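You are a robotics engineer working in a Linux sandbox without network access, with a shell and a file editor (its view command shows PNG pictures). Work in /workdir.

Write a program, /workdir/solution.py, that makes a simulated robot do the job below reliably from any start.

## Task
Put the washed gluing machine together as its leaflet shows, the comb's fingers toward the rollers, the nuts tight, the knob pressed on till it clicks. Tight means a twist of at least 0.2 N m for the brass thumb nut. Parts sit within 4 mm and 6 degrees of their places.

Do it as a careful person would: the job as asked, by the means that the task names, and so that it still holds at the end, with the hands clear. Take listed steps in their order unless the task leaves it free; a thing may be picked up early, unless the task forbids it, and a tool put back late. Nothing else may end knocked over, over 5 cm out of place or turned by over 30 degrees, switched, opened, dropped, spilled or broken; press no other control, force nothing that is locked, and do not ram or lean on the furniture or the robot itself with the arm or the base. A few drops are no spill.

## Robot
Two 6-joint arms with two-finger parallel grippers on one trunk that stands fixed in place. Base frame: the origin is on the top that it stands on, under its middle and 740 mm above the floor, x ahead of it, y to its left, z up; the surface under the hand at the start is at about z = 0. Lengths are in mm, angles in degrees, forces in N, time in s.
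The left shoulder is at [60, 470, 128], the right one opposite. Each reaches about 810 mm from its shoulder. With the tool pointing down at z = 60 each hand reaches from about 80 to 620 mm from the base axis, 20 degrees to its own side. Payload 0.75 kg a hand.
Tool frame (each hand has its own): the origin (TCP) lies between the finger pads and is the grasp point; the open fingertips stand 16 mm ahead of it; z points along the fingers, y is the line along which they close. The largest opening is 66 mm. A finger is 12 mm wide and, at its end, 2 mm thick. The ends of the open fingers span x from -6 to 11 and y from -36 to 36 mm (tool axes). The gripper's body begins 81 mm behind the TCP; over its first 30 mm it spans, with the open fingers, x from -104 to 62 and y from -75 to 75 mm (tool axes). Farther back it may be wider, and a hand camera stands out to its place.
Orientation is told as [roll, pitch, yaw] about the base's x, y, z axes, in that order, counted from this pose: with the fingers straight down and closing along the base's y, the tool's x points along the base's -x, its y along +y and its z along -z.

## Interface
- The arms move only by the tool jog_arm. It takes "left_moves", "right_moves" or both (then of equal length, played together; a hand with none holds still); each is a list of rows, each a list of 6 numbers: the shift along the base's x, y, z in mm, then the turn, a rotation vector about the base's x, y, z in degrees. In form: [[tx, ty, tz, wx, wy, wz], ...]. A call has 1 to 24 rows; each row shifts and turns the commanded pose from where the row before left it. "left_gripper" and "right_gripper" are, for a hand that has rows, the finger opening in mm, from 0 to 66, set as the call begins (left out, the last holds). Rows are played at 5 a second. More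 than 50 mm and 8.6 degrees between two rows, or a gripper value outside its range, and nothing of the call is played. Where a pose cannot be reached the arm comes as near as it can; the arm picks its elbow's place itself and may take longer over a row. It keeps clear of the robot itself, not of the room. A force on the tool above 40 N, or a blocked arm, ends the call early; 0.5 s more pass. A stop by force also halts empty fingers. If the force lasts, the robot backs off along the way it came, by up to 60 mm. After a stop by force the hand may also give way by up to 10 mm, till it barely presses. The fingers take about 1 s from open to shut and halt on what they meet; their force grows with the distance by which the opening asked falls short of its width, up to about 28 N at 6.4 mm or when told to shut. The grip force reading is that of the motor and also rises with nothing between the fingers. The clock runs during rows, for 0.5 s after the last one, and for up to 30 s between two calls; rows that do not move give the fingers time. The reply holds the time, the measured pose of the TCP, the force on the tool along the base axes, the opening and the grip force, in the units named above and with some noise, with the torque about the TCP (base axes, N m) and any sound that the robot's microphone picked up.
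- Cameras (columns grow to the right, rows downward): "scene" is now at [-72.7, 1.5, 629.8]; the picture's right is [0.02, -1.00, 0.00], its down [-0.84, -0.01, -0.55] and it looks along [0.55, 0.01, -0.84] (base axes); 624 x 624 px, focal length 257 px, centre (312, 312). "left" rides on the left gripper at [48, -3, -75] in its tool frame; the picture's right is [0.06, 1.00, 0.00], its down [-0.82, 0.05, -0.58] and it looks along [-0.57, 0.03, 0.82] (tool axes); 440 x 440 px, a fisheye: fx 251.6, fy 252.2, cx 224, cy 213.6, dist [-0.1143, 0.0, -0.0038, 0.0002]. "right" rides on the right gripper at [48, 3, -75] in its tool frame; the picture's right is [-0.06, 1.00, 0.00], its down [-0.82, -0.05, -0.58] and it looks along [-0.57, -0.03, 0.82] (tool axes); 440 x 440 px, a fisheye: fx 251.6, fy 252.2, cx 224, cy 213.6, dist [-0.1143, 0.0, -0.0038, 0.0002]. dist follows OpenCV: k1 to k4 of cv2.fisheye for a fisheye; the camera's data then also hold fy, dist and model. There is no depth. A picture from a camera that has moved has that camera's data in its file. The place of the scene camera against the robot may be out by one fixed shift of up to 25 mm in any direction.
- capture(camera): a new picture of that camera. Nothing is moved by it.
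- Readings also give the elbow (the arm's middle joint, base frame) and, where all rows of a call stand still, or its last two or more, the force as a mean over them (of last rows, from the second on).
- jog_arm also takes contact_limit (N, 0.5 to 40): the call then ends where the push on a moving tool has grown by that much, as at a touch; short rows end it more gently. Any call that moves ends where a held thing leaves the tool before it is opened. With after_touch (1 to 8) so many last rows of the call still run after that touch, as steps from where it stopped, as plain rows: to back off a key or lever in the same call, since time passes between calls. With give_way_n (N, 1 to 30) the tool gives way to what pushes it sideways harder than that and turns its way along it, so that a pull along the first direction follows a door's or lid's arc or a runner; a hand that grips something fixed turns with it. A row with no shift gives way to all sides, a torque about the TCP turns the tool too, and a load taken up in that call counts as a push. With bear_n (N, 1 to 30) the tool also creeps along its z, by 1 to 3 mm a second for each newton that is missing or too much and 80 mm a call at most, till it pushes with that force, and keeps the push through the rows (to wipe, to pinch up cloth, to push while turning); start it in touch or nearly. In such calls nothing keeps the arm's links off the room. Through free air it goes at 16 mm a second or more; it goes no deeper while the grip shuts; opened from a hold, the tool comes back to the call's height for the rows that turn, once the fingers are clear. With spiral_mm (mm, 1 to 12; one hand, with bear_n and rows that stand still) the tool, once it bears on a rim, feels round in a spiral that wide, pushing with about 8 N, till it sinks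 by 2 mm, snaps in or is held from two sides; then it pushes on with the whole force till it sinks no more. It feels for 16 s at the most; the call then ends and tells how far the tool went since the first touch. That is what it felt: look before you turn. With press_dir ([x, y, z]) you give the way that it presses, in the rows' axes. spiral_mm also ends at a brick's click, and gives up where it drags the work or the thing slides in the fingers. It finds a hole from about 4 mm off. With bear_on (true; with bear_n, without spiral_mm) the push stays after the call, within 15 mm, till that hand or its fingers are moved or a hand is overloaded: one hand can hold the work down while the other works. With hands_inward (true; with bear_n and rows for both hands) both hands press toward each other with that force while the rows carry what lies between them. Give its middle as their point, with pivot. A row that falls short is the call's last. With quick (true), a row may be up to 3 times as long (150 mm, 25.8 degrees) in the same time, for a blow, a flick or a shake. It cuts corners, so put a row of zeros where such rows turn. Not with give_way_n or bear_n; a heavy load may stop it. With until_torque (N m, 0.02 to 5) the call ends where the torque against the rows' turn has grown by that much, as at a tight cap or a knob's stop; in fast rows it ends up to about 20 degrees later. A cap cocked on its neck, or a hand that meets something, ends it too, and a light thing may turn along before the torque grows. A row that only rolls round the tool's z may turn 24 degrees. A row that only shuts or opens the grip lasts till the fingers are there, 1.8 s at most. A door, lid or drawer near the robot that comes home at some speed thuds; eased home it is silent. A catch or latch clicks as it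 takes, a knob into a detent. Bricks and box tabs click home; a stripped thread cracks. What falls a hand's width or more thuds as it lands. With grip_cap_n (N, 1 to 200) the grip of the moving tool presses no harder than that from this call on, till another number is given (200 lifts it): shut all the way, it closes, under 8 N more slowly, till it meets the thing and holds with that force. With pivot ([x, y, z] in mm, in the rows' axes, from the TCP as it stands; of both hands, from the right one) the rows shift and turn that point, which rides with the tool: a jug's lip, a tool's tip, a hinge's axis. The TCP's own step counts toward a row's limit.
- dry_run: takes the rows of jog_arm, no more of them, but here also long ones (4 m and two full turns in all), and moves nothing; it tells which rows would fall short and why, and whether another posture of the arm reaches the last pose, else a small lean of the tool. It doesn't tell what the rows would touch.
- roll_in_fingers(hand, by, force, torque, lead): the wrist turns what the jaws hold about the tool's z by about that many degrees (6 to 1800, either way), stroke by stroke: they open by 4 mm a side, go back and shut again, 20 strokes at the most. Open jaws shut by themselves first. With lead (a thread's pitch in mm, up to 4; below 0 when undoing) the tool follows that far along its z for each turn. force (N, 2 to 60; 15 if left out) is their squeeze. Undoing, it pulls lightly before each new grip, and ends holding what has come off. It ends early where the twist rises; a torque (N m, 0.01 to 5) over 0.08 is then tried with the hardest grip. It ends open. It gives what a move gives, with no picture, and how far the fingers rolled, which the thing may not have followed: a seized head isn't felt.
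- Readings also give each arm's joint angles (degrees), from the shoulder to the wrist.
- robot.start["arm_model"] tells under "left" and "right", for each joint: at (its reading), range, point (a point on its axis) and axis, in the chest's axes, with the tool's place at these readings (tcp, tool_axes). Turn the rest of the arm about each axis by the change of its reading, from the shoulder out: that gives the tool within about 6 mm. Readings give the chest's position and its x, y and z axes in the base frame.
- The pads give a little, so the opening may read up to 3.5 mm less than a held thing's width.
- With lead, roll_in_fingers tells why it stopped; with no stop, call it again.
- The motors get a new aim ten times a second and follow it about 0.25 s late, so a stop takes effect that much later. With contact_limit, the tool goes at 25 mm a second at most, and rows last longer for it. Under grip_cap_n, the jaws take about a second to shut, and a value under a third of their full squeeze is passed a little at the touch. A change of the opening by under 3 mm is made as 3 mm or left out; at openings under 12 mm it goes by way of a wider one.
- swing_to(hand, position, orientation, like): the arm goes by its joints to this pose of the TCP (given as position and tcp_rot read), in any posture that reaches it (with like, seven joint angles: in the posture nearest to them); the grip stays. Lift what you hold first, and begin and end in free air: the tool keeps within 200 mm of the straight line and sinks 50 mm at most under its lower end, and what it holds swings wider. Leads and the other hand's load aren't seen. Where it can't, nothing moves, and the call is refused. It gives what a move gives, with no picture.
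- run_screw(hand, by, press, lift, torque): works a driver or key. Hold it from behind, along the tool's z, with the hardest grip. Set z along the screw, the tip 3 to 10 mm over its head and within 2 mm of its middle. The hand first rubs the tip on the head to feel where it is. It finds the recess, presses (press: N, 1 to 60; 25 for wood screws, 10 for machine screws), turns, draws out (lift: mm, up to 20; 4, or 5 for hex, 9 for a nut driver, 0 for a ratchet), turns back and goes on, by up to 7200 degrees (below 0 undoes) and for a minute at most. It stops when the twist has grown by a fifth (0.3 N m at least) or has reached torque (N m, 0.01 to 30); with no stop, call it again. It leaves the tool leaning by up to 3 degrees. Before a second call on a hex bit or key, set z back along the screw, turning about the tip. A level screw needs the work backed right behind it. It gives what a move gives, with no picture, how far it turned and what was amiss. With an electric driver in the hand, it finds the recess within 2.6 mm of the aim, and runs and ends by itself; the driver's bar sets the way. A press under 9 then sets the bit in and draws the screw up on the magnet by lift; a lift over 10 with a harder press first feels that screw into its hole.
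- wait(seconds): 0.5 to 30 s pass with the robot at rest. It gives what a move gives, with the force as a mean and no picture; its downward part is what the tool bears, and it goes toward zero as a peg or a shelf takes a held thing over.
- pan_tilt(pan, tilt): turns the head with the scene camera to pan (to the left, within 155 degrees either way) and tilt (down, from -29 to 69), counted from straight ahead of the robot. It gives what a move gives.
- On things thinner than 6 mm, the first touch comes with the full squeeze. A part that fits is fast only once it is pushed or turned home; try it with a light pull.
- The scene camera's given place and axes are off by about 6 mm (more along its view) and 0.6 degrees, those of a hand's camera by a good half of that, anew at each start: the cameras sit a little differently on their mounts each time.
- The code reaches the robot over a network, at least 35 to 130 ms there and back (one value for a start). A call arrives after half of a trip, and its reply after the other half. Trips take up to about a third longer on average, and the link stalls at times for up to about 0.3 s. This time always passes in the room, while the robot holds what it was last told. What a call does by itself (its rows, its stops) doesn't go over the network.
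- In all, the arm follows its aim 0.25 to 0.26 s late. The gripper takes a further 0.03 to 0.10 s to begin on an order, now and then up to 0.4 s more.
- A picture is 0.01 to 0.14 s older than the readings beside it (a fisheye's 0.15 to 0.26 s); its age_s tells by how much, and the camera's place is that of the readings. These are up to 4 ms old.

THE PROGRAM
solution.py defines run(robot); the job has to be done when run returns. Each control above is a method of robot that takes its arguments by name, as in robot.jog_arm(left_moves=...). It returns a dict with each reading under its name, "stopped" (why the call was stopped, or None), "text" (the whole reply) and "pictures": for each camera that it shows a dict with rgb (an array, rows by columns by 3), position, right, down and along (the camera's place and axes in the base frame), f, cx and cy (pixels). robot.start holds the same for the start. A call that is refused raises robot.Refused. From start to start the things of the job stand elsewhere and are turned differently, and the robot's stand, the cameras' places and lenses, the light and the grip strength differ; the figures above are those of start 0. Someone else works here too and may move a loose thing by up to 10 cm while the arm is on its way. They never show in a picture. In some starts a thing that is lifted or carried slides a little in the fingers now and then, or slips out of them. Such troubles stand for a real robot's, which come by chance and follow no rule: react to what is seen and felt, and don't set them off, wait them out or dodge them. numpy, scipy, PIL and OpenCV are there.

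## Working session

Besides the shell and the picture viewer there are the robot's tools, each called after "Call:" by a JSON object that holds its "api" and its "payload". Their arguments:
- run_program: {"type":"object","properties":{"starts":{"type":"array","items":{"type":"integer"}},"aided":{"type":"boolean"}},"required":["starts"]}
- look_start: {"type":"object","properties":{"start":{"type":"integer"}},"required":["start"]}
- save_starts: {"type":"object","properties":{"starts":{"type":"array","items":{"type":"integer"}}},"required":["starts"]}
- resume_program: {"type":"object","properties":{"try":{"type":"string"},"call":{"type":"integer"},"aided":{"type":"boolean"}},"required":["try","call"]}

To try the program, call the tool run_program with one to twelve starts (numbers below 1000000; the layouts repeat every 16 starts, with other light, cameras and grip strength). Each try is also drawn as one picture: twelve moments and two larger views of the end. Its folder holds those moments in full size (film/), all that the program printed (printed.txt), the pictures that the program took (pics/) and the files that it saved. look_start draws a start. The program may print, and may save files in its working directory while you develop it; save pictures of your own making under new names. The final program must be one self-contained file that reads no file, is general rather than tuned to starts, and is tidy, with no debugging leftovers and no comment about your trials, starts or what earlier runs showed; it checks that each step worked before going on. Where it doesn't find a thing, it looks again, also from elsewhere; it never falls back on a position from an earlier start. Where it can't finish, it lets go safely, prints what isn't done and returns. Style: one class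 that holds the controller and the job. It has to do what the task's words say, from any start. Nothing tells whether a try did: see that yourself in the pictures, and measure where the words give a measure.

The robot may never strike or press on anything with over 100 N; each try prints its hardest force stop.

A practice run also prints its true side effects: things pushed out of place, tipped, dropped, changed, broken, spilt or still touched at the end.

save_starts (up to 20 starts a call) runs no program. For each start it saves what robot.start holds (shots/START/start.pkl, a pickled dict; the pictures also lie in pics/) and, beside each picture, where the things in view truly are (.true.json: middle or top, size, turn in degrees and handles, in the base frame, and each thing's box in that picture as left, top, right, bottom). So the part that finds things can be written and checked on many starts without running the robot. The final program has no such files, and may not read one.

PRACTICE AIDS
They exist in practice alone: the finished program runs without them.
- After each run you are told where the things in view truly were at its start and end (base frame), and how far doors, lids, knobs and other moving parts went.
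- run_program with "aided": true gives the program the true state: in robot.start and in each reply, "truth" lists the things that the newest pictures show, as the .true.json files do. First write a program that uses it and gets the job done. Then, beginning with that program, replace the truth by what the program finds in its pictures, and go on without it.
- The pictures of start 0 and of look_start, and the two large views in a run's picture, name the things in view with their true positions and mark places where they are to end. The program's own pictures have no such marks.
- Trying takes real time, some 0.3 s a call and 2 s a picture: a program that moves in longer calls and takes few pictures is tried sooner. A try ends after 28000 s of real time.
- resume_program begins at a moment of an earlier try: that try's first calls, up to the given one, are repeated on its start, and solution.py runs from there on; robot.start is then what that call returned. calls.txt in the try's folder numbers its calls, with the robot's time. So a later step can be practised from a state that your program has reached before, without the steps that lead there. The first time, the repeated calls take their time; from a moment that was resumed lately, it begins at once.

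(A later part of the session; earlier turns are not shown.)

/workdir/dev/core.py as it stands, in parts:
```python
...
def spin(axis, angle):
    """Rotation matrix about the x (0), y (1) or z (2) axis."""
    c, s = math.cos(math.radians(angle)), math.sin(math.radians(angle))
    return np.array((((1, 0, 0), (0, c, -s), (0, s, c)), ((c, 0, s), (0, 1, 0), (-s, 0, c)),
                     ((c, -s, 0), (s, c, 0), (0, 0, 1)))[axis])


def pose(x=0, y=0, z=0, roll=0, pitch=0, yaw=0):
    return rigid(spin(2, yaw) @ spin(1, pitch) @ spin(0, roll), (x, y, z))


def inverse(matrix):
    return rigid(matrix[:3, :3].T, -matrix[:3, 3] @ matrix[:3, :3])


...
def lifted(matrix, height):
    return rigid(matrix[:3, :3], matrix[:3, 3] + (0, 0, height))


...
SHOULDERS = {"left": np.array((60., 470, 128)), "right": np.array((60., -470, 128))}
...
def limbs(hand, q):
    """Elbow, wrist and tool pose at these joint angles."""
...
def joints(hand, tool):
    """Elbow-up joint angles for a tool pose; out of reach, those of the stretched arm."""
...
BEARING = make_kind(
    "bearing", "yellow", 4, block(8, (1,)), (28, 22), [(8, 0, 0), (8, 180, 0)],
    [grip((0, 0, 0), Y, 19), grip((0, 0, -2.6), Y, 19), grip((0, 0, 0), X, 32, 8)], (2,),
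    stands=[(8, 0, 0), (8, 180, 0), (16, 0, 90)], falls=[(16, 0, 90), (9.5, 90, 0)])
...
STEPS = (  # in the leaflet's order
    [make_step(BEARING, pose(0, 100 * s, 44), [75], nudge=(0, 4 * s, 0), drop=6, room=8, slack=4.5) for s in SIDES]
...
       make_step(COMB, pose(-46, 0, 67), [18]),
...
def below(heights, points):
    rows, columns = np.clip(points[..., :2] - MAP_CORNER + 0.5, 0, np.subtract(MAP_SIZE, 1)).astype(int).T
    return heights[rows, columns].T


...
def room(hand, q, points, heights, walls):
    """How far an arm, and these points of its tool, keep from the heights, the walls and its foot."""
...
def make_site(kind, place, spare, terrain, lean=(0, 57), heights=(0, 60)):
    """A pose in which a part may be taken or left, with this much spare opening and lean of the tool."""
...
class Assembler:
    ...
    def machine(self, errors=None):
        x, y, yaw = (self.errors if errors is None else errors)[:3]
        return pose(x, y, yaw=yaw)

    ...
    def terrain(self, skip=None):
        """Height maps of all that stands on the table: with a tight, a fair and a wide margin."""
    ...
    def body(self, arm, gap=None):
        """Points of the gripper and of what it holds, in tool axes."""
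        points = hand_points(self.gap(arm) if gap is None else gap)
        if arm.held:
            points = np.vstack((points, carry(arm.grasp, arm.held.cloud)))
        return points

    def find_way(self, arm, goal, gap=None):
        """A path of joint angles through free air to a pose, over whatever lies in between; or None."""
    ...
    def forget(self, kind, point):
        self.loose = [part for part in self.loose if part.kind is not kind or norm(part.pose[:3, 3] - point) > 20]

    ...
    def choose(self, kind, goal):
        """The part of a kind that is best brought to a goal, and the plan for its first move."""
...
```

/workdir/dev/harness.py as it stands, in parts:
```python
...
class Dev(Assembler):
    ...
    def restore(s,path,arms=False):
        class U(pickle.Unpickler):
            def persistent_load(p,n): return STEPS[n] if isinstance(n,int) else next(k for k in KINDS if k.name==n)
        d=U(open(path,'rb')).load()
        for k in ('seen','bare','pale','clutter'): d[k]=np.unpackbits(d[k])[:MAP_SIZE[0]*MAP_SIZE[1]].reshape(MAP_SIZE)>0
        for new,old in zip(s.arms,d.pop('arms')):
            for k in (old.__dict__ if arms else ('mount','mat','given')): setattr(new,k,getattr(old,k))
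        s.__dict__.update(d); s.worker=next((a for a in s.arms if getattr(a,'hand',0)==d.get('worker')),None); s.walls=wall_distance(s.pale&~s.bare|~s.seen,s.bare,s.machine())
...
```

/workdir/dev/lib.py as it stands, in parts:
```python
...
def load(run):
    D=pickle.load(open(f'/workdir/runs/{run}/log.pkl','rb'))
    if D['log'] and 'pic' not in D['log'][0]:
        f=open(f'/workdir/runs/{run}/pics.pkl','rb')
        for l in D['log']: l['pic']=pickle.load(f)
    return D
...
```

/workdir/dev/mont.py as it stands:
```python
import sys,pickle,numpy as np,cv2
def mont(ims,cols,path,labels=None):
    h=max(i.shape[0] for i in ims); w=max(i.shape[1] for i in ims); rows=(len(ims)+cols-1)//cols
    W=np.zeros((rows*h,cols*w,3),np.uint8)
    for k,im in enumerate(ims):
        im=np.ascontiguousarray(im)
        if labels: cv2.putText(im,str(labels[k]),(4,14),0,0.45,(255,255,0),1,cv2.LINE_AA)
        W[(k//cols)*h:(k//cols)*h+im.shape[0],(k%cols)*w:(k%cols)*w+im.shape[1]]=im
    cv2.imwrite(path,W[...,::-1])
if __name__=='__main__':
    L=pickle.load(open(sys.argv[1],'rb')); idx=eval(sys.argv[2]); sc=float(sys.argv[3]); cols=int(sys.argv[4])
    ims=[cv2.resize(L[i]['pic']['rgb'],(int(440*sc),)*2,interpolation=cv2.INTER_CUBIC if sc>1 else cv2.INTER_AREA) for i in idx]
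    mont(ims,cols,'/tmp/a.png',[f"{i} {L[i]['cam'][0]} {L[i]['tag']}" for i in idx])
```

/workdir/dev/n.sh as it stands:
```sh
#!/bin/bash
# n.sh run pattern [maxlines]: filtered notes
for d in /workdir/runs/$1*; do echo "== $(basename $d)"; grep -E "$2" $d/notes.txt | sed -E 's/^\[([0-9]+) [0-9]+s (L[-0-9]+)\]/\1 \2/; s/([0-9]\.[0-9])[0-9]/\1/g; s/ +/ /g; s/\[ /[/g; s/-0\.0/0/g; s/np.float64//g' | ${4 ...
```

View /tmp/a.png

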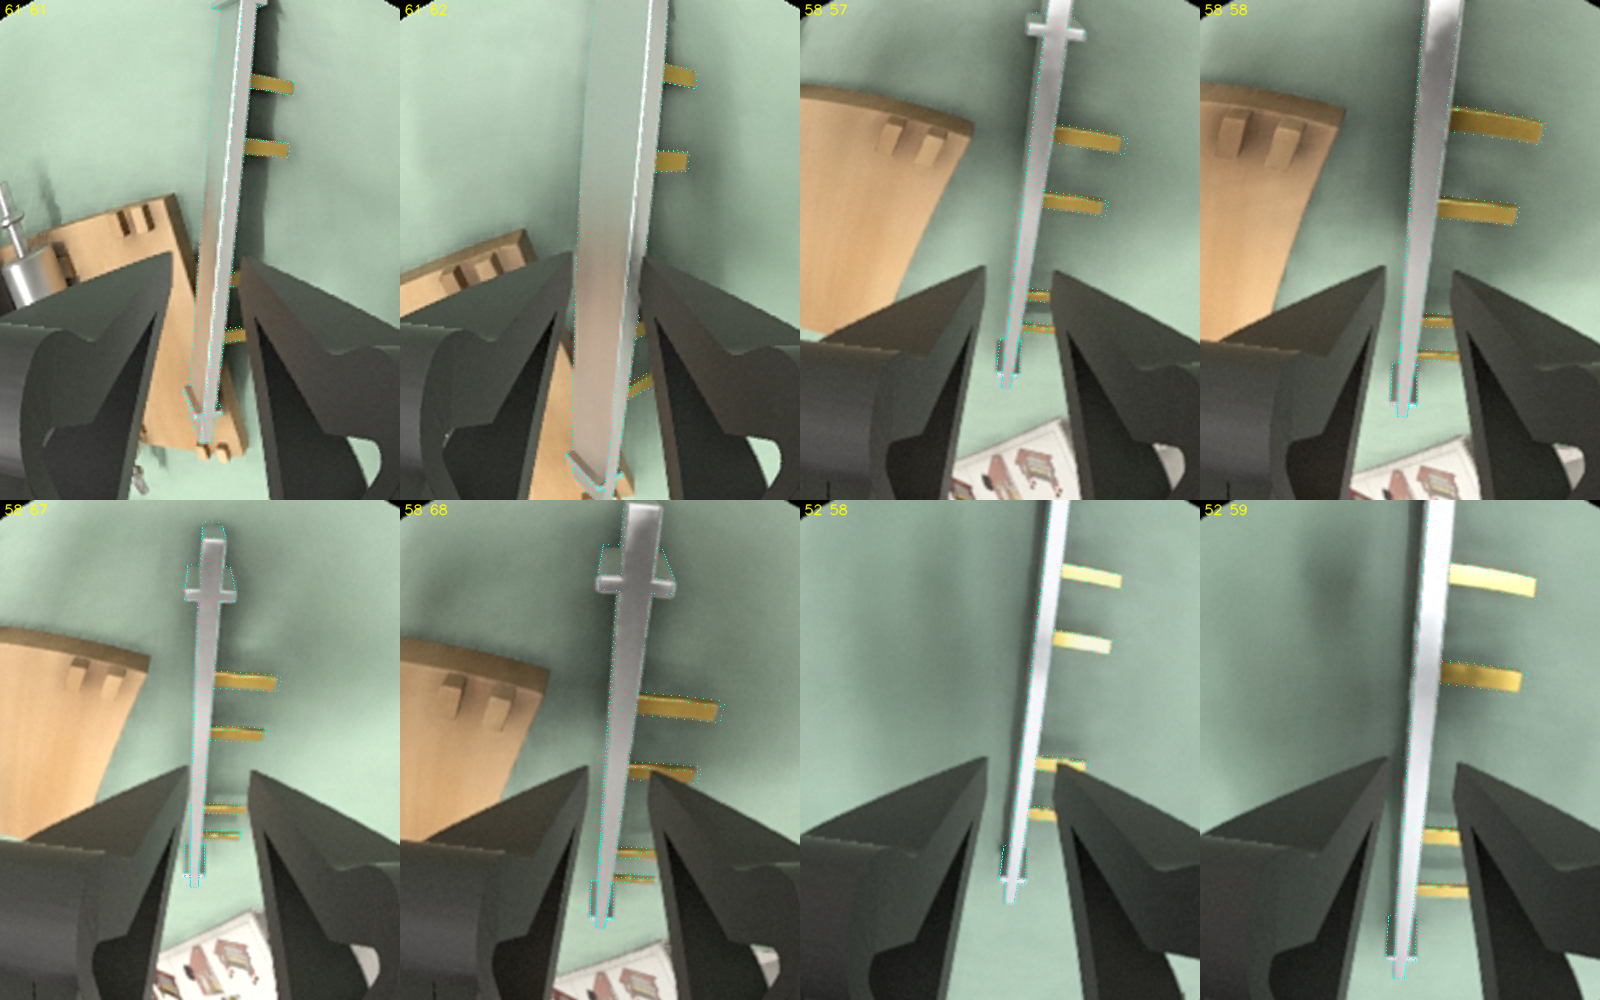

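```bash
cd /workdir; dev/n.sh 037_start56 "PLAN|SETBACK|scan|refit|CENSUS" 3000 | grep -E "CENSUS|PLAN bearing|SETBACK" | cut -c1-260; dev/n.sh 037_start56 "." 3000 | sed -n '/DONE 9 /,$p' | cut -c1-170 | head -20; grep -n "" runs/037_start56/calls.txt | sed -n '345,375p' | cut -c1-150; ls runs/037_start56/film
```

```text
59 L27 CENSUS beav(139,-279,1.7) bea(200,-407,1.6) beav(43,-273,1.7) bea(258,-211,1.6) bra(96,231,1.6) cap(219,-289,1.6) cap(364,-104,1.3) com(349,323
59 L27 PLAN bearing right 21.5 False [258.1 -211.1 7.8] tool z [-0.1 0.0 -0.9] x [-0.9 0.3 0.1]
82 L33 PLAN bearing left 6.7 True [309.5 -81.0 8.9] tool z [-0.1 -0.2 -0.9] x [-0.4 -0.8 0.3]
113 L41 PLAN bearing right 5.3 True [200.4 -407.1 7.8] tool z [-0.2 0.2 -0.9] x [-0.6 0.6 0.3]
116 L42 SETBACK the bearing does not lie where it was seen do:1883 fetch:1562 take:1491 refit:1438
118 L42 PLAN bearing right 2.3 True [187.3 -346.6 7.5] tool z [-0.1 0.0 -0.9] x [-0.7 0.6 0.1]
120 L43 SETBACK the bearing does not lie where it was seen do:1883 fetch:1562 take:1491 refit:1438
122 L43 PLAN bearing right 2.3 True [180.9 -319.3 6.6] tool z [-0.1 0.1 -0.9] x [-0.7 0.6 0.1]
378 L115 PLAN bearing right 18.6 False [139.0 -279.2 7.7] tool z [-0.1 0.0 -0.9] x [0.8 -0.4 -0.1]
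390 L118 SETBACK no free way for the right arm do:1883 fetch:1566 set_down:1519 travel:1265
391 L118 SETBACK the right arm was halted: stopped in row 5 (right hand): the arm was blocked (upper arm on something outside); the commanded pose is 
392 L118 SETBACK the right arm was halted: stopped in row 7 (right hand): the arm was blocked (upper arm on something outside); the commanded pose is 
402 L121 PLAN bearing right 18.7 False [136.9 -278.2 8.2] tool z [0.1 0 -0.9] x [-0.8 0.4 -0.1]
412 L124 SETBACK no free way for the right arm do:1883 fetch:1566 set_down:1519 travel:1265
413 L124 SETBACK the right arm was halted: stopped in row 7 (right hand): the arm was blocked (upper arm on something outside); the commanded pose is 
414 L124 SETBACK the right arm was halted: stopped in row 6 (right hand): the arm was blocked (upper arm on something outside); the commanded pose is 
378 L115 DONE 9 call 378 wall 916
378 L115 ===== 9 bearing
378 L115 PLAN bearing right 18.6 False [139.0 -279.2 7.7] tool z [-0.1 0.0 -0.9] x [0.8 -0.4 -0.1]
382 L116 scan [array([0.9, 1.5, -0.6, 0.1, -0.1, -0.3])]
382 L116 refit 0.7 [-0.1 0.0 -0.3 0.0 0 0]
385 L116 line_up 2 [0.1 -0.2 -0.5] [-0.1 0.1 0]
386 L117 refit 0.7 [0.0 0.5 -0.2 -0.2 0.0 0.1]
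387 L117 miss [-0.4 0.0 0.3 0.5 0 0.0]
388 L117 gap 18.2 28.7
390 L118 hold 0.7 125 [0.9 -0.3 -1.2 -0.4 0 0.2] frame 0.6 105
390 L118 SETBACK no free way for the right arm do:1883 fetch:1566 set_down:1519 travel:1265
391 L118 STOP stopped in row 5 (right hand): the arm was blocked (upper arm on something outside); the c
391 L118 SETBACK the right arm was halted: stopped in row 5 (right hand): the arm was blocked (upper arm on something outside); the commanded pose is 
392 L118 STOP stopped in row 7 (right hand): the arm was blocked (upper arm on something outside); the c
392 L118 SETBACK the right arm was halted: stopped in row 7 (right hand): the arm was blocked (upper arm on something outside); the commanded pose is 
394 L119 hold 0.7 126 [0 0.0 0 -0.2 0.8 0.1] frame 0.7 182
396 L120 hold 0.7 124 [0.0 0.0 -0.1 -0.1 -0.7 -0.1] frame 0.6 152
398 L120 set [-2.9 -1.0 -1.1 -0.2 0.0 -0.3]
402 L121 ===== 9 bearing
402 L121 PLAN bearing right 18.7 False [136.9 -278.2 8.2] tool z [0.1 0 -0.9] x [-0.8 0.4 -0.1]
345:345 710.5 s jog_arm
346:346 711.8 s jog_arm
347:347 711.9 s capture
348:348 714.3 s jog_arm
349:349 714.4 s capture
350:350 715.2 s jog_arm
351:351 717.2 s jog_arm
352:352 718.1 s jog_arm
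353:353 719.7 s jog_arm
354:354 719.7 s capture
355:355 724.4 s jog_arm
356:356 728.3 s jog_arm
357:357 728.3 s capture
358:358 731.3 s jog_arm
359:359 733.3 s jog_arm
360:360 735.2 s jog_arm
361:361 735.3 s capture
362:362 736.8 s jog_arm
363:363 738.0 s jog_arm
364:364 740.2 s jog_arm
365:365 740.2 s capture
366:366 745.0 s jog_arm
367:367 745.1 s capture
368:368 747.0 s jog_arm
369:369 747.0 s capture
370:370 749.0 s jog_arm
371:371 751.0 s jog_arm
372:372 752.4 s jog_arm
373:373 752.4 s capture
374:374 753.7 s jog_arm
375:375 754.6 s jog_arm
00_0s.png
01_28s.png
02_66s.png
03_99s.png
04_129s.png
05_179s.png
06_272s.png
07_337s.png
08_424s.png
09_528s.png
10_700s.png
11_877s.png
```

View /workdir/runs/037_start56/film.png

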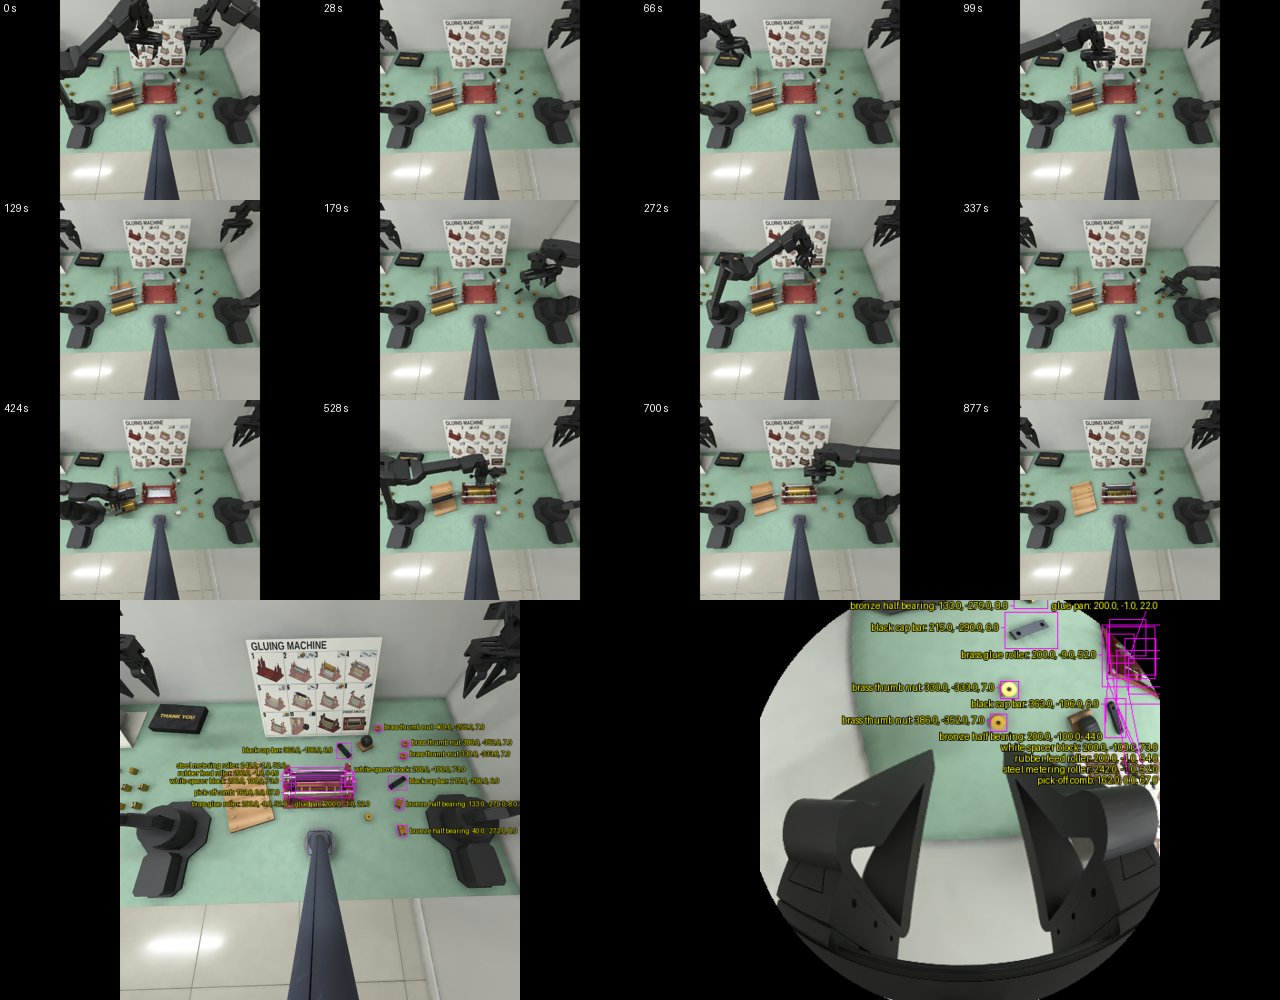

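```bash
cd /workdir/dev; cat > t_way4.py <<'EOF'
from lib import *
exec(open('/workdir/dev/harness.py').read())
a=Dev.__new__(Dev); a.arms=[Record(),Record()]; a.restore('/workdir/runs/037_start56/ck9.pkl',arms=True); a.note=lambda *x:None
D=pickle.load(open('/workdir/runs/037_start56/log.pkl','rb'))
arm=a.arms[0]; step=STEPS[9]
heights = (np.array((step.gate + 10, step.hover)) - step.room) * step.back[2]
goal = make_site(BEARING, lifted(a.machine() @ step.seat, step.room), 5, a.terrain(), step.lean, heights)
p,pl=a.choose(BEARING,goal); print(pl.place[:3,3]); a.forget(BEARING,p.pose[:3,3])
l=D['log'][118]; arm.held=BEARING; arm.grasp=l['grasp']; a.motors=lambda arm:l['motors']; a.gap=lambda arm:18
T=a.terrain()
def parts(q):
    elbow,wrist,tool=limbs('right',q); corner=SHOULDERS['right']+300*(spin(2,q[0])@spin(1,q[1]-11.3))[:,2]
    return q.round(),corner.round(),below(T.walls,corner).round(),room('right',q,a.body(arm),T.tight,T.walls).round()
for h in (0,30,50,70,90): print(h,*parts(joints('right',lifted(a.tool(arm),h))))
g=lifted(pl.place,45)@inverse(arm.grasp); print('goal',*parts(joints('right',g)))
w=a.find_way(arm,g); print(None if w is None else [parts(q) for q in w])
print([(y,below(T.walls,np.array((0,y,0))).round()) for y in range(-560,-720,-20)])
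EOF
python t_way4.py
```

```text
[330.00   0.00   8.00]
0 [ 60.00  -9.00 131.00  10.00  60.00 -99.00] [   7.00 -561.00  409.00] 33.0 1.0
30 [ 60.00 -13.00 127.00  10.00  67.00 -98.00] [  -1.00 -576.00  402.00] 17.0 -15.0
50 [ 60.00 -14.00 124.00  10.00  72.00 -97.00] [  -6.00 -583.00  398.00] 10.0 -22.0
70 [ 60.00 -16.00 121.00   9.00  76.00 -96.00] [  -9.00 -588.00  395.00] 5.0 -27.0
90 [ 60.00 -17.00 118.00   9.00  80.00 -95.00] [ -11.00 -592.00  393.00] 1.0 -31.0
goal [ 59.00  47.00  56.00   5.00  69.00 -33.00] [ 152.00 -319.00  370.00] 276.0 33.0
None
[(-560, np.float32(33.0)), (-580, np.float32(13.0)), (-600, np.float32(-8.0)), (-620, np.float32(-26.0)), (-640, np.float32(-45.0)), (-660, np.float32(-65.0)), (-680, np.float32(-84.0)), (-700, np.float32(-104.0))]
```

```bash
cd /workdir; wc -l src/*.py; cat src/10_geometry.py src/20_models.py
```

```text
  277 src/10_geometry.py
  134 src/20_models.py
  270 src/30_vision.py
  177 src/35_detect.py
   59 src/40_table.py
  159 src/45_plan.py
  368 src/50_control.py
  490 src/60_handle.py
 1934 total
"""Put the gluing machine together with two soft arms and their cameras.

Lengths are in mm and angles in degrees.  Poses are 4 x 4 matrices; "world" is the robot's base
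frame, "machine" has its origin on the table under the middle slots, x to the rear, y to the left.
"""
import contextlib
import functools
import itertools
import math
from types import SimpleNamespace as Record

import cv2
import numpy as np
from scipy.spatial.transform import Rotation

AXES = np.eye(3)
Setback = RuntimeError  # a step did not go as planned and has to be taken up again


# ---------------------------------------------------------------------------------- poses

def rigid(rotation, at=(0, 0, 0)):
    matrix = np.eye(4)
    matrix[:3, :3], matrix[:3, 3] = rotation, at
    return matrix


def spin(axis, angle):
    """Rotation matrix about the x (0), y (1) or z (2) axis."""
    c, s = math.cos(math.radians(angle)), math.sin(math.radians(angle))
    return np.array((((1, 0, 0), (0, c, -s), (0, s, c)), ((c, 0, s), (0, 1, 0), (-s, 0, c)),
                     ((c, -s, 0), (s, c, 0), (0, 0, 1)))[axis])


def pose(x=0, y=0, z=0, roll=0, pitch=0, yaw=0):
    return rigid(spin(2, yaw) @ spin(1, pitch) @ spin(0, roll), (x, y, z))


def inverse(matrix):
    return rigid(matrix[:3, :3].T, -matrix[:3, 3] @ matrix[:3, :3])


def carry(matrix, points):
    return points @ matrix[:3, :3].T + matrix[:3, 3]


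def twist(step):
    """The pose made of a shift and a rotation vector."""
    return rigid(Rotation.from_rotvec(step[3:], degrees=True).as_matrix(), step[:3])


def between(first, second):
    """Shift and rotation vector, in the outer axes, that lead from one pose to another."""
    turn = Rotation.from_matrix(second[:3, :3] @ first[:3, :3].T).as_rotvec(degrees=True)
    return np.r_[second[:3, 3] - first[:3, 3], turn]


def moved(matrix, step):
    """The pose shifted, and turned about its own origin, in the outer axes."""
    return rigid(twist(step)[:3, :3] @ matrix[:3, :3], matrix[:3, 3] + step[:3])


def lifted(matrix, height):
    return rigid(matrix[:3, :3], matrix[:3, 3] + (0, 0, height))


def norm(vector):
    return np.linalg.norm(vector, axis=-1)


def unit(vector):
    return vector / norm(vector)[..., None]


def spread(sigmas, rotation=AXES):
    """Covariance of a small pose change whose deviations are given along the rotation's axes."""
    both = np.kron(np.eye(2), rotation)
    return both @ np.diag(np.square(sigmas)) @ both.T


# ---------------------------------------------------------------------------------- the arms

SHOULDERS = {"left": np.array((60., 470, 128)), "right": np.array((60., -470, 128))}
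UPPER_ARM, FOREARM, HAND = 305.94, 300.0, 199.8
JOINT_RANGE = np.array(((-135, -62, 14, -100, 14, -168), (135, 78, 150, 100, 121, 168)))
AIM_RANGE = JOINT_RANGE + np.array(((-5,), (5,)))
FRICTION = np.array((0.28, 0.55, 0.42, 0.12, 0.15, 0.28))  # how far each joint trails its aim
SOFTNESS = np.array((0.72, 0.22, 0.22, 0.75, 0.5, 0.6))  # and how far it gives, per N m
TIP = np.array((3.9, 0, 15.2))  # middle of the fingertips, tool axes
DOWN = pose(pitch=180)


def limbs(hand, q):
    """Elbow, wrist and tool pose at these joint angles."""
    upper = spin(2, q[0]) @ spin(1, q[1])
    fore = upper @ spin(1, q[2])
    elbow = SHOULDERS[hand] + UPPER_ARM * upper[:, 2]
    wrist = elbow + FOREARM * fore[:, 2]
    rotation = fore @ spin(2, q[3]) @ spin(1, q[4]) @ spin(2, q[5])
    return elbow, wrist, rigid(rotation, wrist + HAND * rotation[:, 2])


def forward(hand, q):
    return limbs(hand, q)[2]


def joints(hand, tool):
    """Elbow-up joint angles for a tool pose; out of reach, those of the stretched arm."""
    x, y, z = tool[:3, 3] - HAND * tool[:3, 2] - SHOULDERS[hand]
    cosine = (x * x + y * y + z * z - UPPER_ARM ** 2 - FOREARM ** 2) / (2 * UPPER_ARM * FOREARM)
    bend = math.acos(min(max(cosine, -1), 1))
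    lean = math.atan2(math.hypot(x, y), z) - math.atan2(
        FOREARM * math.sin(bend), UPPER_ARM + FOREARM * math.cos(bend))
    arm = np.degrees((math.atan2(y, x), lean, bend))
    m = (spin(2, arm[0]) @ spin(1, arm[1] + arm[2])).T @ tool[:3, :3]
    return np.r_[arm, np.degrees((math.atan2(m[1, 2], m[0, 2]), math.acos(min(m[2, 2], 1)),
                                  math.atan2(m[2, 1], -m[2, 0])))]


def in_rows(hand, start, end):
    """Joint angles on the way to the end, in steps that are short enough for a row."""
    step = between(forward(hand, start), forward(hand, end))
    turn = norm(step[3:]) / (8.2 if norm(step[:3]) > 1e-6 else 23)
    return np.linspace(start, end, int(max(norm(step[:3]) / 46, turn)) + 2)[1:]


def giving(hand, q, point, force):
    """How far beyond these joint angles the aims must lie for a point of the tool to push with a force."""
    levers = [carry(forward(hand, q + step), point) - carry(forward(hand, q), point) for step in 0.01 * np.eye(6)]
    return SOFTNESS * (np.array(levers) @ force) / math.radians(0.01) / 1000


def in_range(q):
    return bool(np.all((q > JOINT_RANGE[0]) & (q < JOINT_RANGE[1])))


def flexed(q, errors):
    """True joint angles from the motors' readings: offsets plus give under the hand's weight."""
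    a, b, c, d = np.radians((q[1], q[1] + q[2], q[3], q[4]))
    weight = (0, math.sin(a) + math.sin(b), math.sin(b), -math.sin(b) * math.sin(c) * math.sin(d),
              math.sin(b) * math.cos(c) * math.cos(d) + math.cos(b) * math.sin(d), 0)
    return q + errors[:6] + errors[6:12] * weight


def finger_section(z, gap):
    """Corners of one finger's cross-section at this z of the tool."""
    back = TIP[2] - z
    near = np.interp(back, (0, 59, 67), (8.7, 20.5, 31.5))
    inner, outer = gap / 2 + 0.1 * back, gap / 2 + min(2.1 + 0.44 * back, 28)
    far = max(-1 - 0.366 * back, -28)
    return np.array(((far, inner, z), (near, inner, z), (near, outer, z), (far, outer, z)))


def grid(*spans, step):
    """Points on the surface of a box."""
    ticks = [np.linspace(a, b, int((b - a) / step) + 2) for a, b in spans]
    points = np.stack(np.meshgrid(*ticks), -1).reshape(-1, len(spans))
    return points[(np.abs(points[..., None] - np.array(spans)) < 1e-6).any((1, 2))]


HAND_BODY = np.vstack([grid(*box, step=7) for box in (
    ((-24, 26), (-76, 76), (-116, -74)), ((-105, -56), (-23, 23), (-138, -96)),
    ((33, 63), (-14, 14), (-98, -66)))] + [grid((-40, 40), (-35, 35), (-235, -116), step=14)])


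@functools.lru_cache(None)
def hand_points(gap):
    """Points all over the gripper, in tool axes."""
    points = [HAND_BODY]
    for z in np.r_[TIP[2] + 0.5, 13:-12:-4, -12:-82:-7]:
        (x0, y0, _), _, (x1, y1, _), _ = finger_section(z, gap)
        ring = grid((x0, x1), (y0, y1), step=3.5 if z > -12 else 6)
        points += [np.c_[ring * (1, side), np.full(len(ring), z)] for side in (1, -1)]
    return np.vstack(points)


# ---------------------------------------------------------------------------------- shapes

def across(axis):
    return [a for a in range(3) if a != axis]


def circle(rod, level, count):
    """Points and tangents on a rod's rim; a rod is (axis, a, b, low, high, radius)."""
    axis, a, b, _, _, radius = rod
    u, v = AXES[across(axis)]
    turn = (np.arange(count)[:, None] + 0.5) * 2 * np.pi / count
    return ((a + radius * np.cos(turn)) * u + (b + radius * np.sin(turn)) * v + level * AXES[axis],
            np.cos(turn) * v - np.sin(turn) * u)


def line(start, end, step):
    count = max(round(norm(end - start) / step), 1)
    return (start + np.outer((np.arange(count) + 0.5) / count, end - start),
            np.tile(unit(end - start), (count, 1)))


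def inside(shape, points):
    def within(rod):
        axis, a, b, low, high, radius = rod
        return ((norm(points[:, across(axis)] - (a, b)) < radius)
                & (points[:, axis] > low) & (points[:, axis] < high))

    solid = ((points[:, None] > shape.boxes[..., 0])
             & (points[:, None] < shape.boxes[..., 1])).all(2).any(1)
    for rod in shape.rods:
        solid |= within(rod)
    for rod in shape.holes:
        solid &= ~within(rod)
    return solid


def make_shape(boxes=(), rods=(), holes=(), lines=(), step=1.5):
    """A solid of boxes and rods less bored holes, with its sharp edges and its convex pieces."""
    def ordered(rod):
        return (*rod[:3], *sorted(rod[3:5]), rod[5])

    def chunks(low, high):
        ticks = np.linspace(low, high, int((high - low) / 45) + 2)
        return list(zip(ticks, ticks[1:]))

    shape = Record(boxes=np.sort(np.reshape(boxes, (-1, 3, 2)).astype(float)), step=step, pieces=[],
                   rods=[ordered(rod) for rod in rods], holes=[ordered(rod) for rod in holes])
    edges = [line(np.array(a, float), np.array(b, float), step) for a, b in lines]
    for box in shape.boxes:
        corners = np.array(list(itertools.product(*box)))
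        edges += [line(a, b, step) for a, b in itertools.combinations(corners, 2)
                  if np.count_nonzero(a != b) == 1]
        shape.pieces += [np.array(list(itertools.product(*spans)))
                         for spans in itertools.product(*(chunks(*span) for span in box))]
    for rod in shape.rods + shape.holes:
        edges += [circle(rod, end, max(round(6.3 * rod[5] / step), 8)) for end in rod[3:5]]
    for rod in shape.rods:
        shape.pieces += [np.vstack([circle(rod, end, 16)[0] for end in ends])
                         for ends in chunks(*rod[3:5])]
    points, tangents = map(np.vstack, zip(*edges))
    u = unit(np.cross(tangents, (0.53, 0.31, 0.79)))
    v = np.cross(tangents, u)
    filled = sum(inside(shape, points + 0.25 * (math.cos(t) * u + math.sin(t) * v)).astype(int)
                 for t in np.arange(16) * np.pi / 8)
    sharp = (filled % 16 > 0) & (np.abs(filled - 8) > 1)
    shape.points, shape.tangents = points[sharp], tangents[sharp]
    return shape


def outline(shape, eye):
    """Edge points and tangents of a shape, with the rods' contours as seen from the eye."""
    edges = [(shape.points, shape.tangents)]
    for axis, a, b, low, high, radius in shape.rods:
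        u, v = AXES[across(axis)]
        da, db = eye @ u - a, eye @ v - b
        for side in (1, -1):
            turn = math.atan2(db, da) + side * math.acos(min(radius / math.hypot(da, db), 1))
            foot = (a + radius * math.cos(turn)) * u + (b + radius * math.sin(turn)) * v
            edges.append(line(foot + low * AXES[axis], foot + high * AXES[axis], shape.step))
    return map(np.vstack, zip(*edges))


def hidden(shape, eye, points, shrink=0.15):
    """Which points the shape hides from the eye."""
    ray = points - eye
    ray[np.abs(ray) < 1e-9] = 1e-9
    mask = np.zeros(len(points), bool)
    for box in shape.boxes:
        near, far = (box[:, 0] + shrink - eye) / ray, (box[:, 1] - shrink - eye) / ray
        enter, leave = np.minimum(near, far).max(1), np.maximum(near, far).min(1)
        mask |= (enter < leave) & (enter < 1) & (leave > 0)
    for axis, a, b, low, high, radius in shape.rods:
        flat, offset = ray[:, across(axis)], eye[across(axis)] - (a, b)
        square, mixed = (flat * flat).sum(1), flat @ offset
        root = np.sqrt(np.maximum(mixed ** 2 - square * (offset @ offset - (radius - shrink) ** 2), 0))
        near, far = (np.array([[low + shrink], [high - shrink]]) - eye[axis]) / ray[:, axis]
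        enter = np.maximum((-mixed - root) / square, np.minimum(near, far))
        leave = np.minimum((root - mixed) / square, np.maximum(near, far))
        mask |= (enter < leave) & (enter < 1) & (leave > 0)
    return mask


# ---------------------------------------------------------------------------------- the machine

SIDES = (1, -1)
PLATE = ((-62, -49.6, 74), (-49.6, -42.4, 56), (-42.4, -34, 74), (-34, -12.6, 111),
         (-12.6, 12.6, 36), (12.6, 34, 111), (34, 37.4, 74), (37.4, 46.6, 48),
         (46.6, 62, 74))  # a side plate's columns: from x, to x, top
FRAME = make_shape(
    [(-72, 72, -125, 125, 0, 8)]
    + [(a, b, 95 * side, 105 * side, 8, top) for side in SIDES for a, b, top in PLATE],
    [(2, x, 100 * side, 111, 133.5, 3) for side in SIDES for x in (-25, 25)], step=2.5)


def make_kind(name, colour, count, shape, plan, rests, grips, flips=(), axis=None, play=(1.5, 1, 1),
              trim=None, stands=None, falls=()):
    """A sort of part.  Its own axes are those of the machine when it is in place.

    The plan is its rough width and length from above.  A rest is its height, roll and pitch as it is
    laid out, and the play is how far these may be off; the stands are the rests in which it may be
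    set down, and the falls those in which it may land.  Flips, and turns about the axis, leave the
    part as it was.  The trim is the colour of its thin pieces, and how far along it they reach.
    """
    turns = [np.eye(4)]
    if axis is not None:
        turns = [rigid(spin(axis, angle)) for angle in range(0, 360, 15)]
    for flip in flips:
        turns += [rigid(spin(flip, 180)) @ turn for turn in turns]
    coats = [(colour, shape.pieces)]
    if trim:
        thin = [np.sort(np.ptp(piece, axis=0))[1] < 17 and np.abs(piece[:, 1]).max() < trim[1]
                for piece in shape.pieces]
        coats = [(tint, [piece for piece, flag in zip(shape.pieces, thin) if flag == wanted])
                 for tint, wanted in ((colour, False), (trim[0], True))]
    rests, stands, falls = ([pose(0, 0, *rest) for rest in group] for group in (rests, stands or rests, falls))
    return Record(name=name, coats=coats, count=count, shape=shape, plan=plan, grips=grips, holds=None,
                  rests=rests, stands=stands, falls=falls, play=play, axis=axis, turns=turns,
                  cloud=np.unique(np.vstack(shape.pieces + [shape.points[::4]]).round(1), axis=0))


def grip(point, closing, width, cost=0, bite=0):
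    """The fingertips reach to a point of a part, or a bite beyond it, and close along this direction."""
    return Record(point=point, closing=closing, width=width, cost=cost, bite=bite)


def block(half, grooves):
    """A bearing or a spacer: a core between two flanges, grooved for the shafts."""
    return make_shape(
        [(-12, 12, -5.85, 5.85, -half, half)] + [(-16, 16, 5.85 * s, 9.5 * s, -half, half) for s in SIDES],
        holes=[(1, 0, half * end, -9.5, 9.5, 5.6) for end in grooves],
        lines=[((5.6 * s, -9.5, half * end), (5.6 * s, 9.5, half * end)) for s in SIDES for end in grooves])


def roller(body, shaft, collars, right_end=-112):
    return make_shape(rods=[(1, 0, 0, -70, 70, body), (1, 0, 0, right_end, -70, shaft), (1, 0, 0, 70, 112, shaft)]
                      + [(1, 0, 0, *collar) for collar in collars], step=2)


X, Y, Z = AXES
BEARING = make_kind(
    "bearing", "yellow", 4, block(8, (1,)), (28, 22), [(8, 0, 0), (8, 180, 0)],
    [grip((0, 0, 0), Y, 19), grip((0, 0, -2.6), Y, 19), grip((0, 0, 0), X, 32, 8)], (2,),
    stands=[(8, 0, 0), (8, 180, 0), (16, 0, 90)], falls=[(16, 0, 90), (9.5, 90, 0)])
SPACER = make_kind(
    "spacer", "pale", 2, block(21, SIDES), (30, 24), [(21, 0, 0)],
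    [grip((0, 0, 9), Y, 19), grip((0, 0, 9), X, 32, 8)], (0, 2), falls=[(16, 0, 90), (9.5, 90, 0)])
CAP = make_kind(
    "cap bar", "black", 2,
    make_shape([(-35, 35, -9, 9, -6, 6)], holes=[(2, 25 * s, 0, -6, 6, 4) for s in SIDES]),
    (70, 18), [(6, 0, 0)], [grip((0, 0, 0), Y, 18, bite=1), grip((0, 0, 0), Z, 12, 8)], (0, 2),
    stands=[(6, 0, 0), (11, 40, 0)], falls=[(9, 90, 0)])
NUT = make_kind(
    "nut", "yellow", 4,
    make_shape(rods=[(2, 0, 0, -3.5, 6.5, 12.45), (2, 0, 0, -6.5, -3.5, 7)], holes=[(2, 0, 0, -6.5, 6.5, 3.6)]),
    (24, 24), [(6.5, 0, 0)], [grip((0, 0, -2.5), Y, 25.5)], axis=2)
PAN = make_kind(
    "pan", "pale", 1,
    make_shape([(-34, 34, -80, 80, -14, -12)] + [(32 * s, 34 * s, -80, 80, -12, 14) for s in SIDES]
               + [(-32, 32, 78 * s, 80 * s, -12, 14) for s in SIDES], step=2.5),
    (70, 160), [(14, 0, 0)], [grip((33, 0, 0), X, 2)], (2,))
BRASS = make_kind(
    "brass roller", "yellow", 1, roller(26, 5, ((86, 90, 8.2), (-90, -86, 8.2), (-114, -112, 8.2)), -128),
    (52, 140), [(38, 0, 0)], [grip((0, 0, 0), X, 52, bite=5)], axis=1, play=(5, 2, 1), trim=("shaft", 200),
    stands=[(26, 0, 0)], falls=[(26, 0, 0)])
RUBBER = make_kind(
    "rubber roller", "black", 1, roller(16, 5, ((86, 90, 8.2), (-90, -86, 8.2))),
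    (32, 140), [(28, 0, 0)], [grip((0, 0, 0), X, 32, bite=5)], (2,), axis=1, play=(5, 2, 1), trim=("shaft", 200),
    stands=[(16, 0, 0)], falls=[(16, 0, 0)])
STEEL = make_kind(
    "steel roller", "mirror", 1, roller(15, 4, ((90.3, 94.2, 7.3), (-94.2, -90.3, 7.3))),
    (30, 140), [(27, 0, 0)], [grip((0, 0, 0), X, 30, bite=3)], (2,), axis=1, play=(5, 2, 1), trim=("shaft", 200),
    stands=[(15, 0, 0)], falls=[(15, 0, 0)])
COMB = make_kind(
    "comb", "mirror", 1,
    make_shape([(-2.65, 2.65, -111, 111, -11, 11)] + [(-6.3, 6.3, 90.2 * s, 93.5 * s, -11, 11) for s in SIDES]
               + [(2.65, 25, y - 3, y + 3, 1, 3) for y in (-54, -27, 27, 54)], step=2),
    (5, 222), [(13, 0, 0), (24, 0, 0), (10, 0, -90), (18, 0, 50), (18, 0, 130)],
    [grip((0, 0, -2), X, 5.3), grip((10, 0, 2), Y, 60, 25, bite=2)], play=(6, 3, 10), trim=("blade", 80),
    stands=[(11, 0, 0), (6.3, 0, -90)])
KNOB = make_kind(
    "knob", "black", 1, make_shape(rods=[(1, 0, 0, -14, 14, 20.5)], holes=[(1, 0, 0, 0, 14, 6.2)]),
    (40, 28), [(31, 0, 0)], [grip((0, 0, 0), X, 41, bite=3)], axis=1, play=(3, 3, 1),
    stands=[(20.5, 0, 0)], falls=[(20.5, 0, 0), (14, 90, 0)])
KINDS = (BRASS, RUBBER, STEEL, PAN, COMB, KNOB, CAP, SPACER, BEARING, NUT)


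def make_step(kind, seat, gates, past=4, rub=False, back=Z, nudge=(0, 0, 0), drop=0, room=0, slack=3,
              lean=(0, 57)):
    """A part and its seat in the machine.

    It goes in against 'back' and may catch at the gates, so far short of its seat; it is through
    one when it is seen 'past' it, and some parts may be rubbed through.  Once in, it is nudged by
    so much.  Where the hand has no room at the seat it is let go 'drop' short of it, give or take
    the slack; the hand's pose is planned 'room' above it, leaning by an angle in the span 'lean'.
    """
    hover = max(gates[0] + 25, 155 - seat[2, 3]) if back[2] else gates[0] + 20
    return Record(kind=kind, seat=seat, gate=gates[0], gates=gates, back=back, hover=hover, past=past, rub=rub,
                  nudge=np.array(nudge), drop=drop, room=room, lean=lean, slack=slack)


TIGHT = 0.2  # N m, for a nut
STROKE = 160  # the wrist turns a nut from so far on one side to so far on the other
NUT_PAD = TIP - (3, 0, 0)  # a nut has to be held near the tool's axis
STEPS = (  # in the leaflet's order
    [make_step(BEARING, pose(0, 100 * s, 44), [75], nudge=(0, 4 * s, 0), drop=6, room=8, slack=4.5) for s in SIDES]
    + [make_step(PAN, pose(0, 0, 22), [10], past=3, drop=3, room=4, slack=6),
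       make_step(BRASS, pose(0, 0, 52), [8.2], past=3, rub=True, slack=5.5),
       make_step(COMB, pose(-46, 0, 67), [18]),
       make_step(STEEL, pose(42, 0, 52), [29.3], rub=True, drop=14, room=33, slack=4)]
    + [make_step(SPACER, pose(0, 100 * s, 73), [59], nudge=(0, 4 * s, 0)) for s in SIDES]
    + [make_step(RUBBER, pose(0, 0, 94), [8.2], past=3, rub=True, slack=5.5)]
    + [make_step(BEARING, pose(0, 100 * s, 102, roll=180), [17]) for s in SIDES]
    + [make_step(CAP, pose(0, 100 * s, 117), [22.5, 10], rub=True) for s in SIDES]
    + [make_step(NUT, pose(x, 100 * s, 129.5), [11.5], past=1.6, lean=(0, 3)) for s in SIDES for x in (25, -25)]
    + [make_step(KNOB, pose(0, -127, 52), [15], back=-Y, lean=(25, 57))])
```

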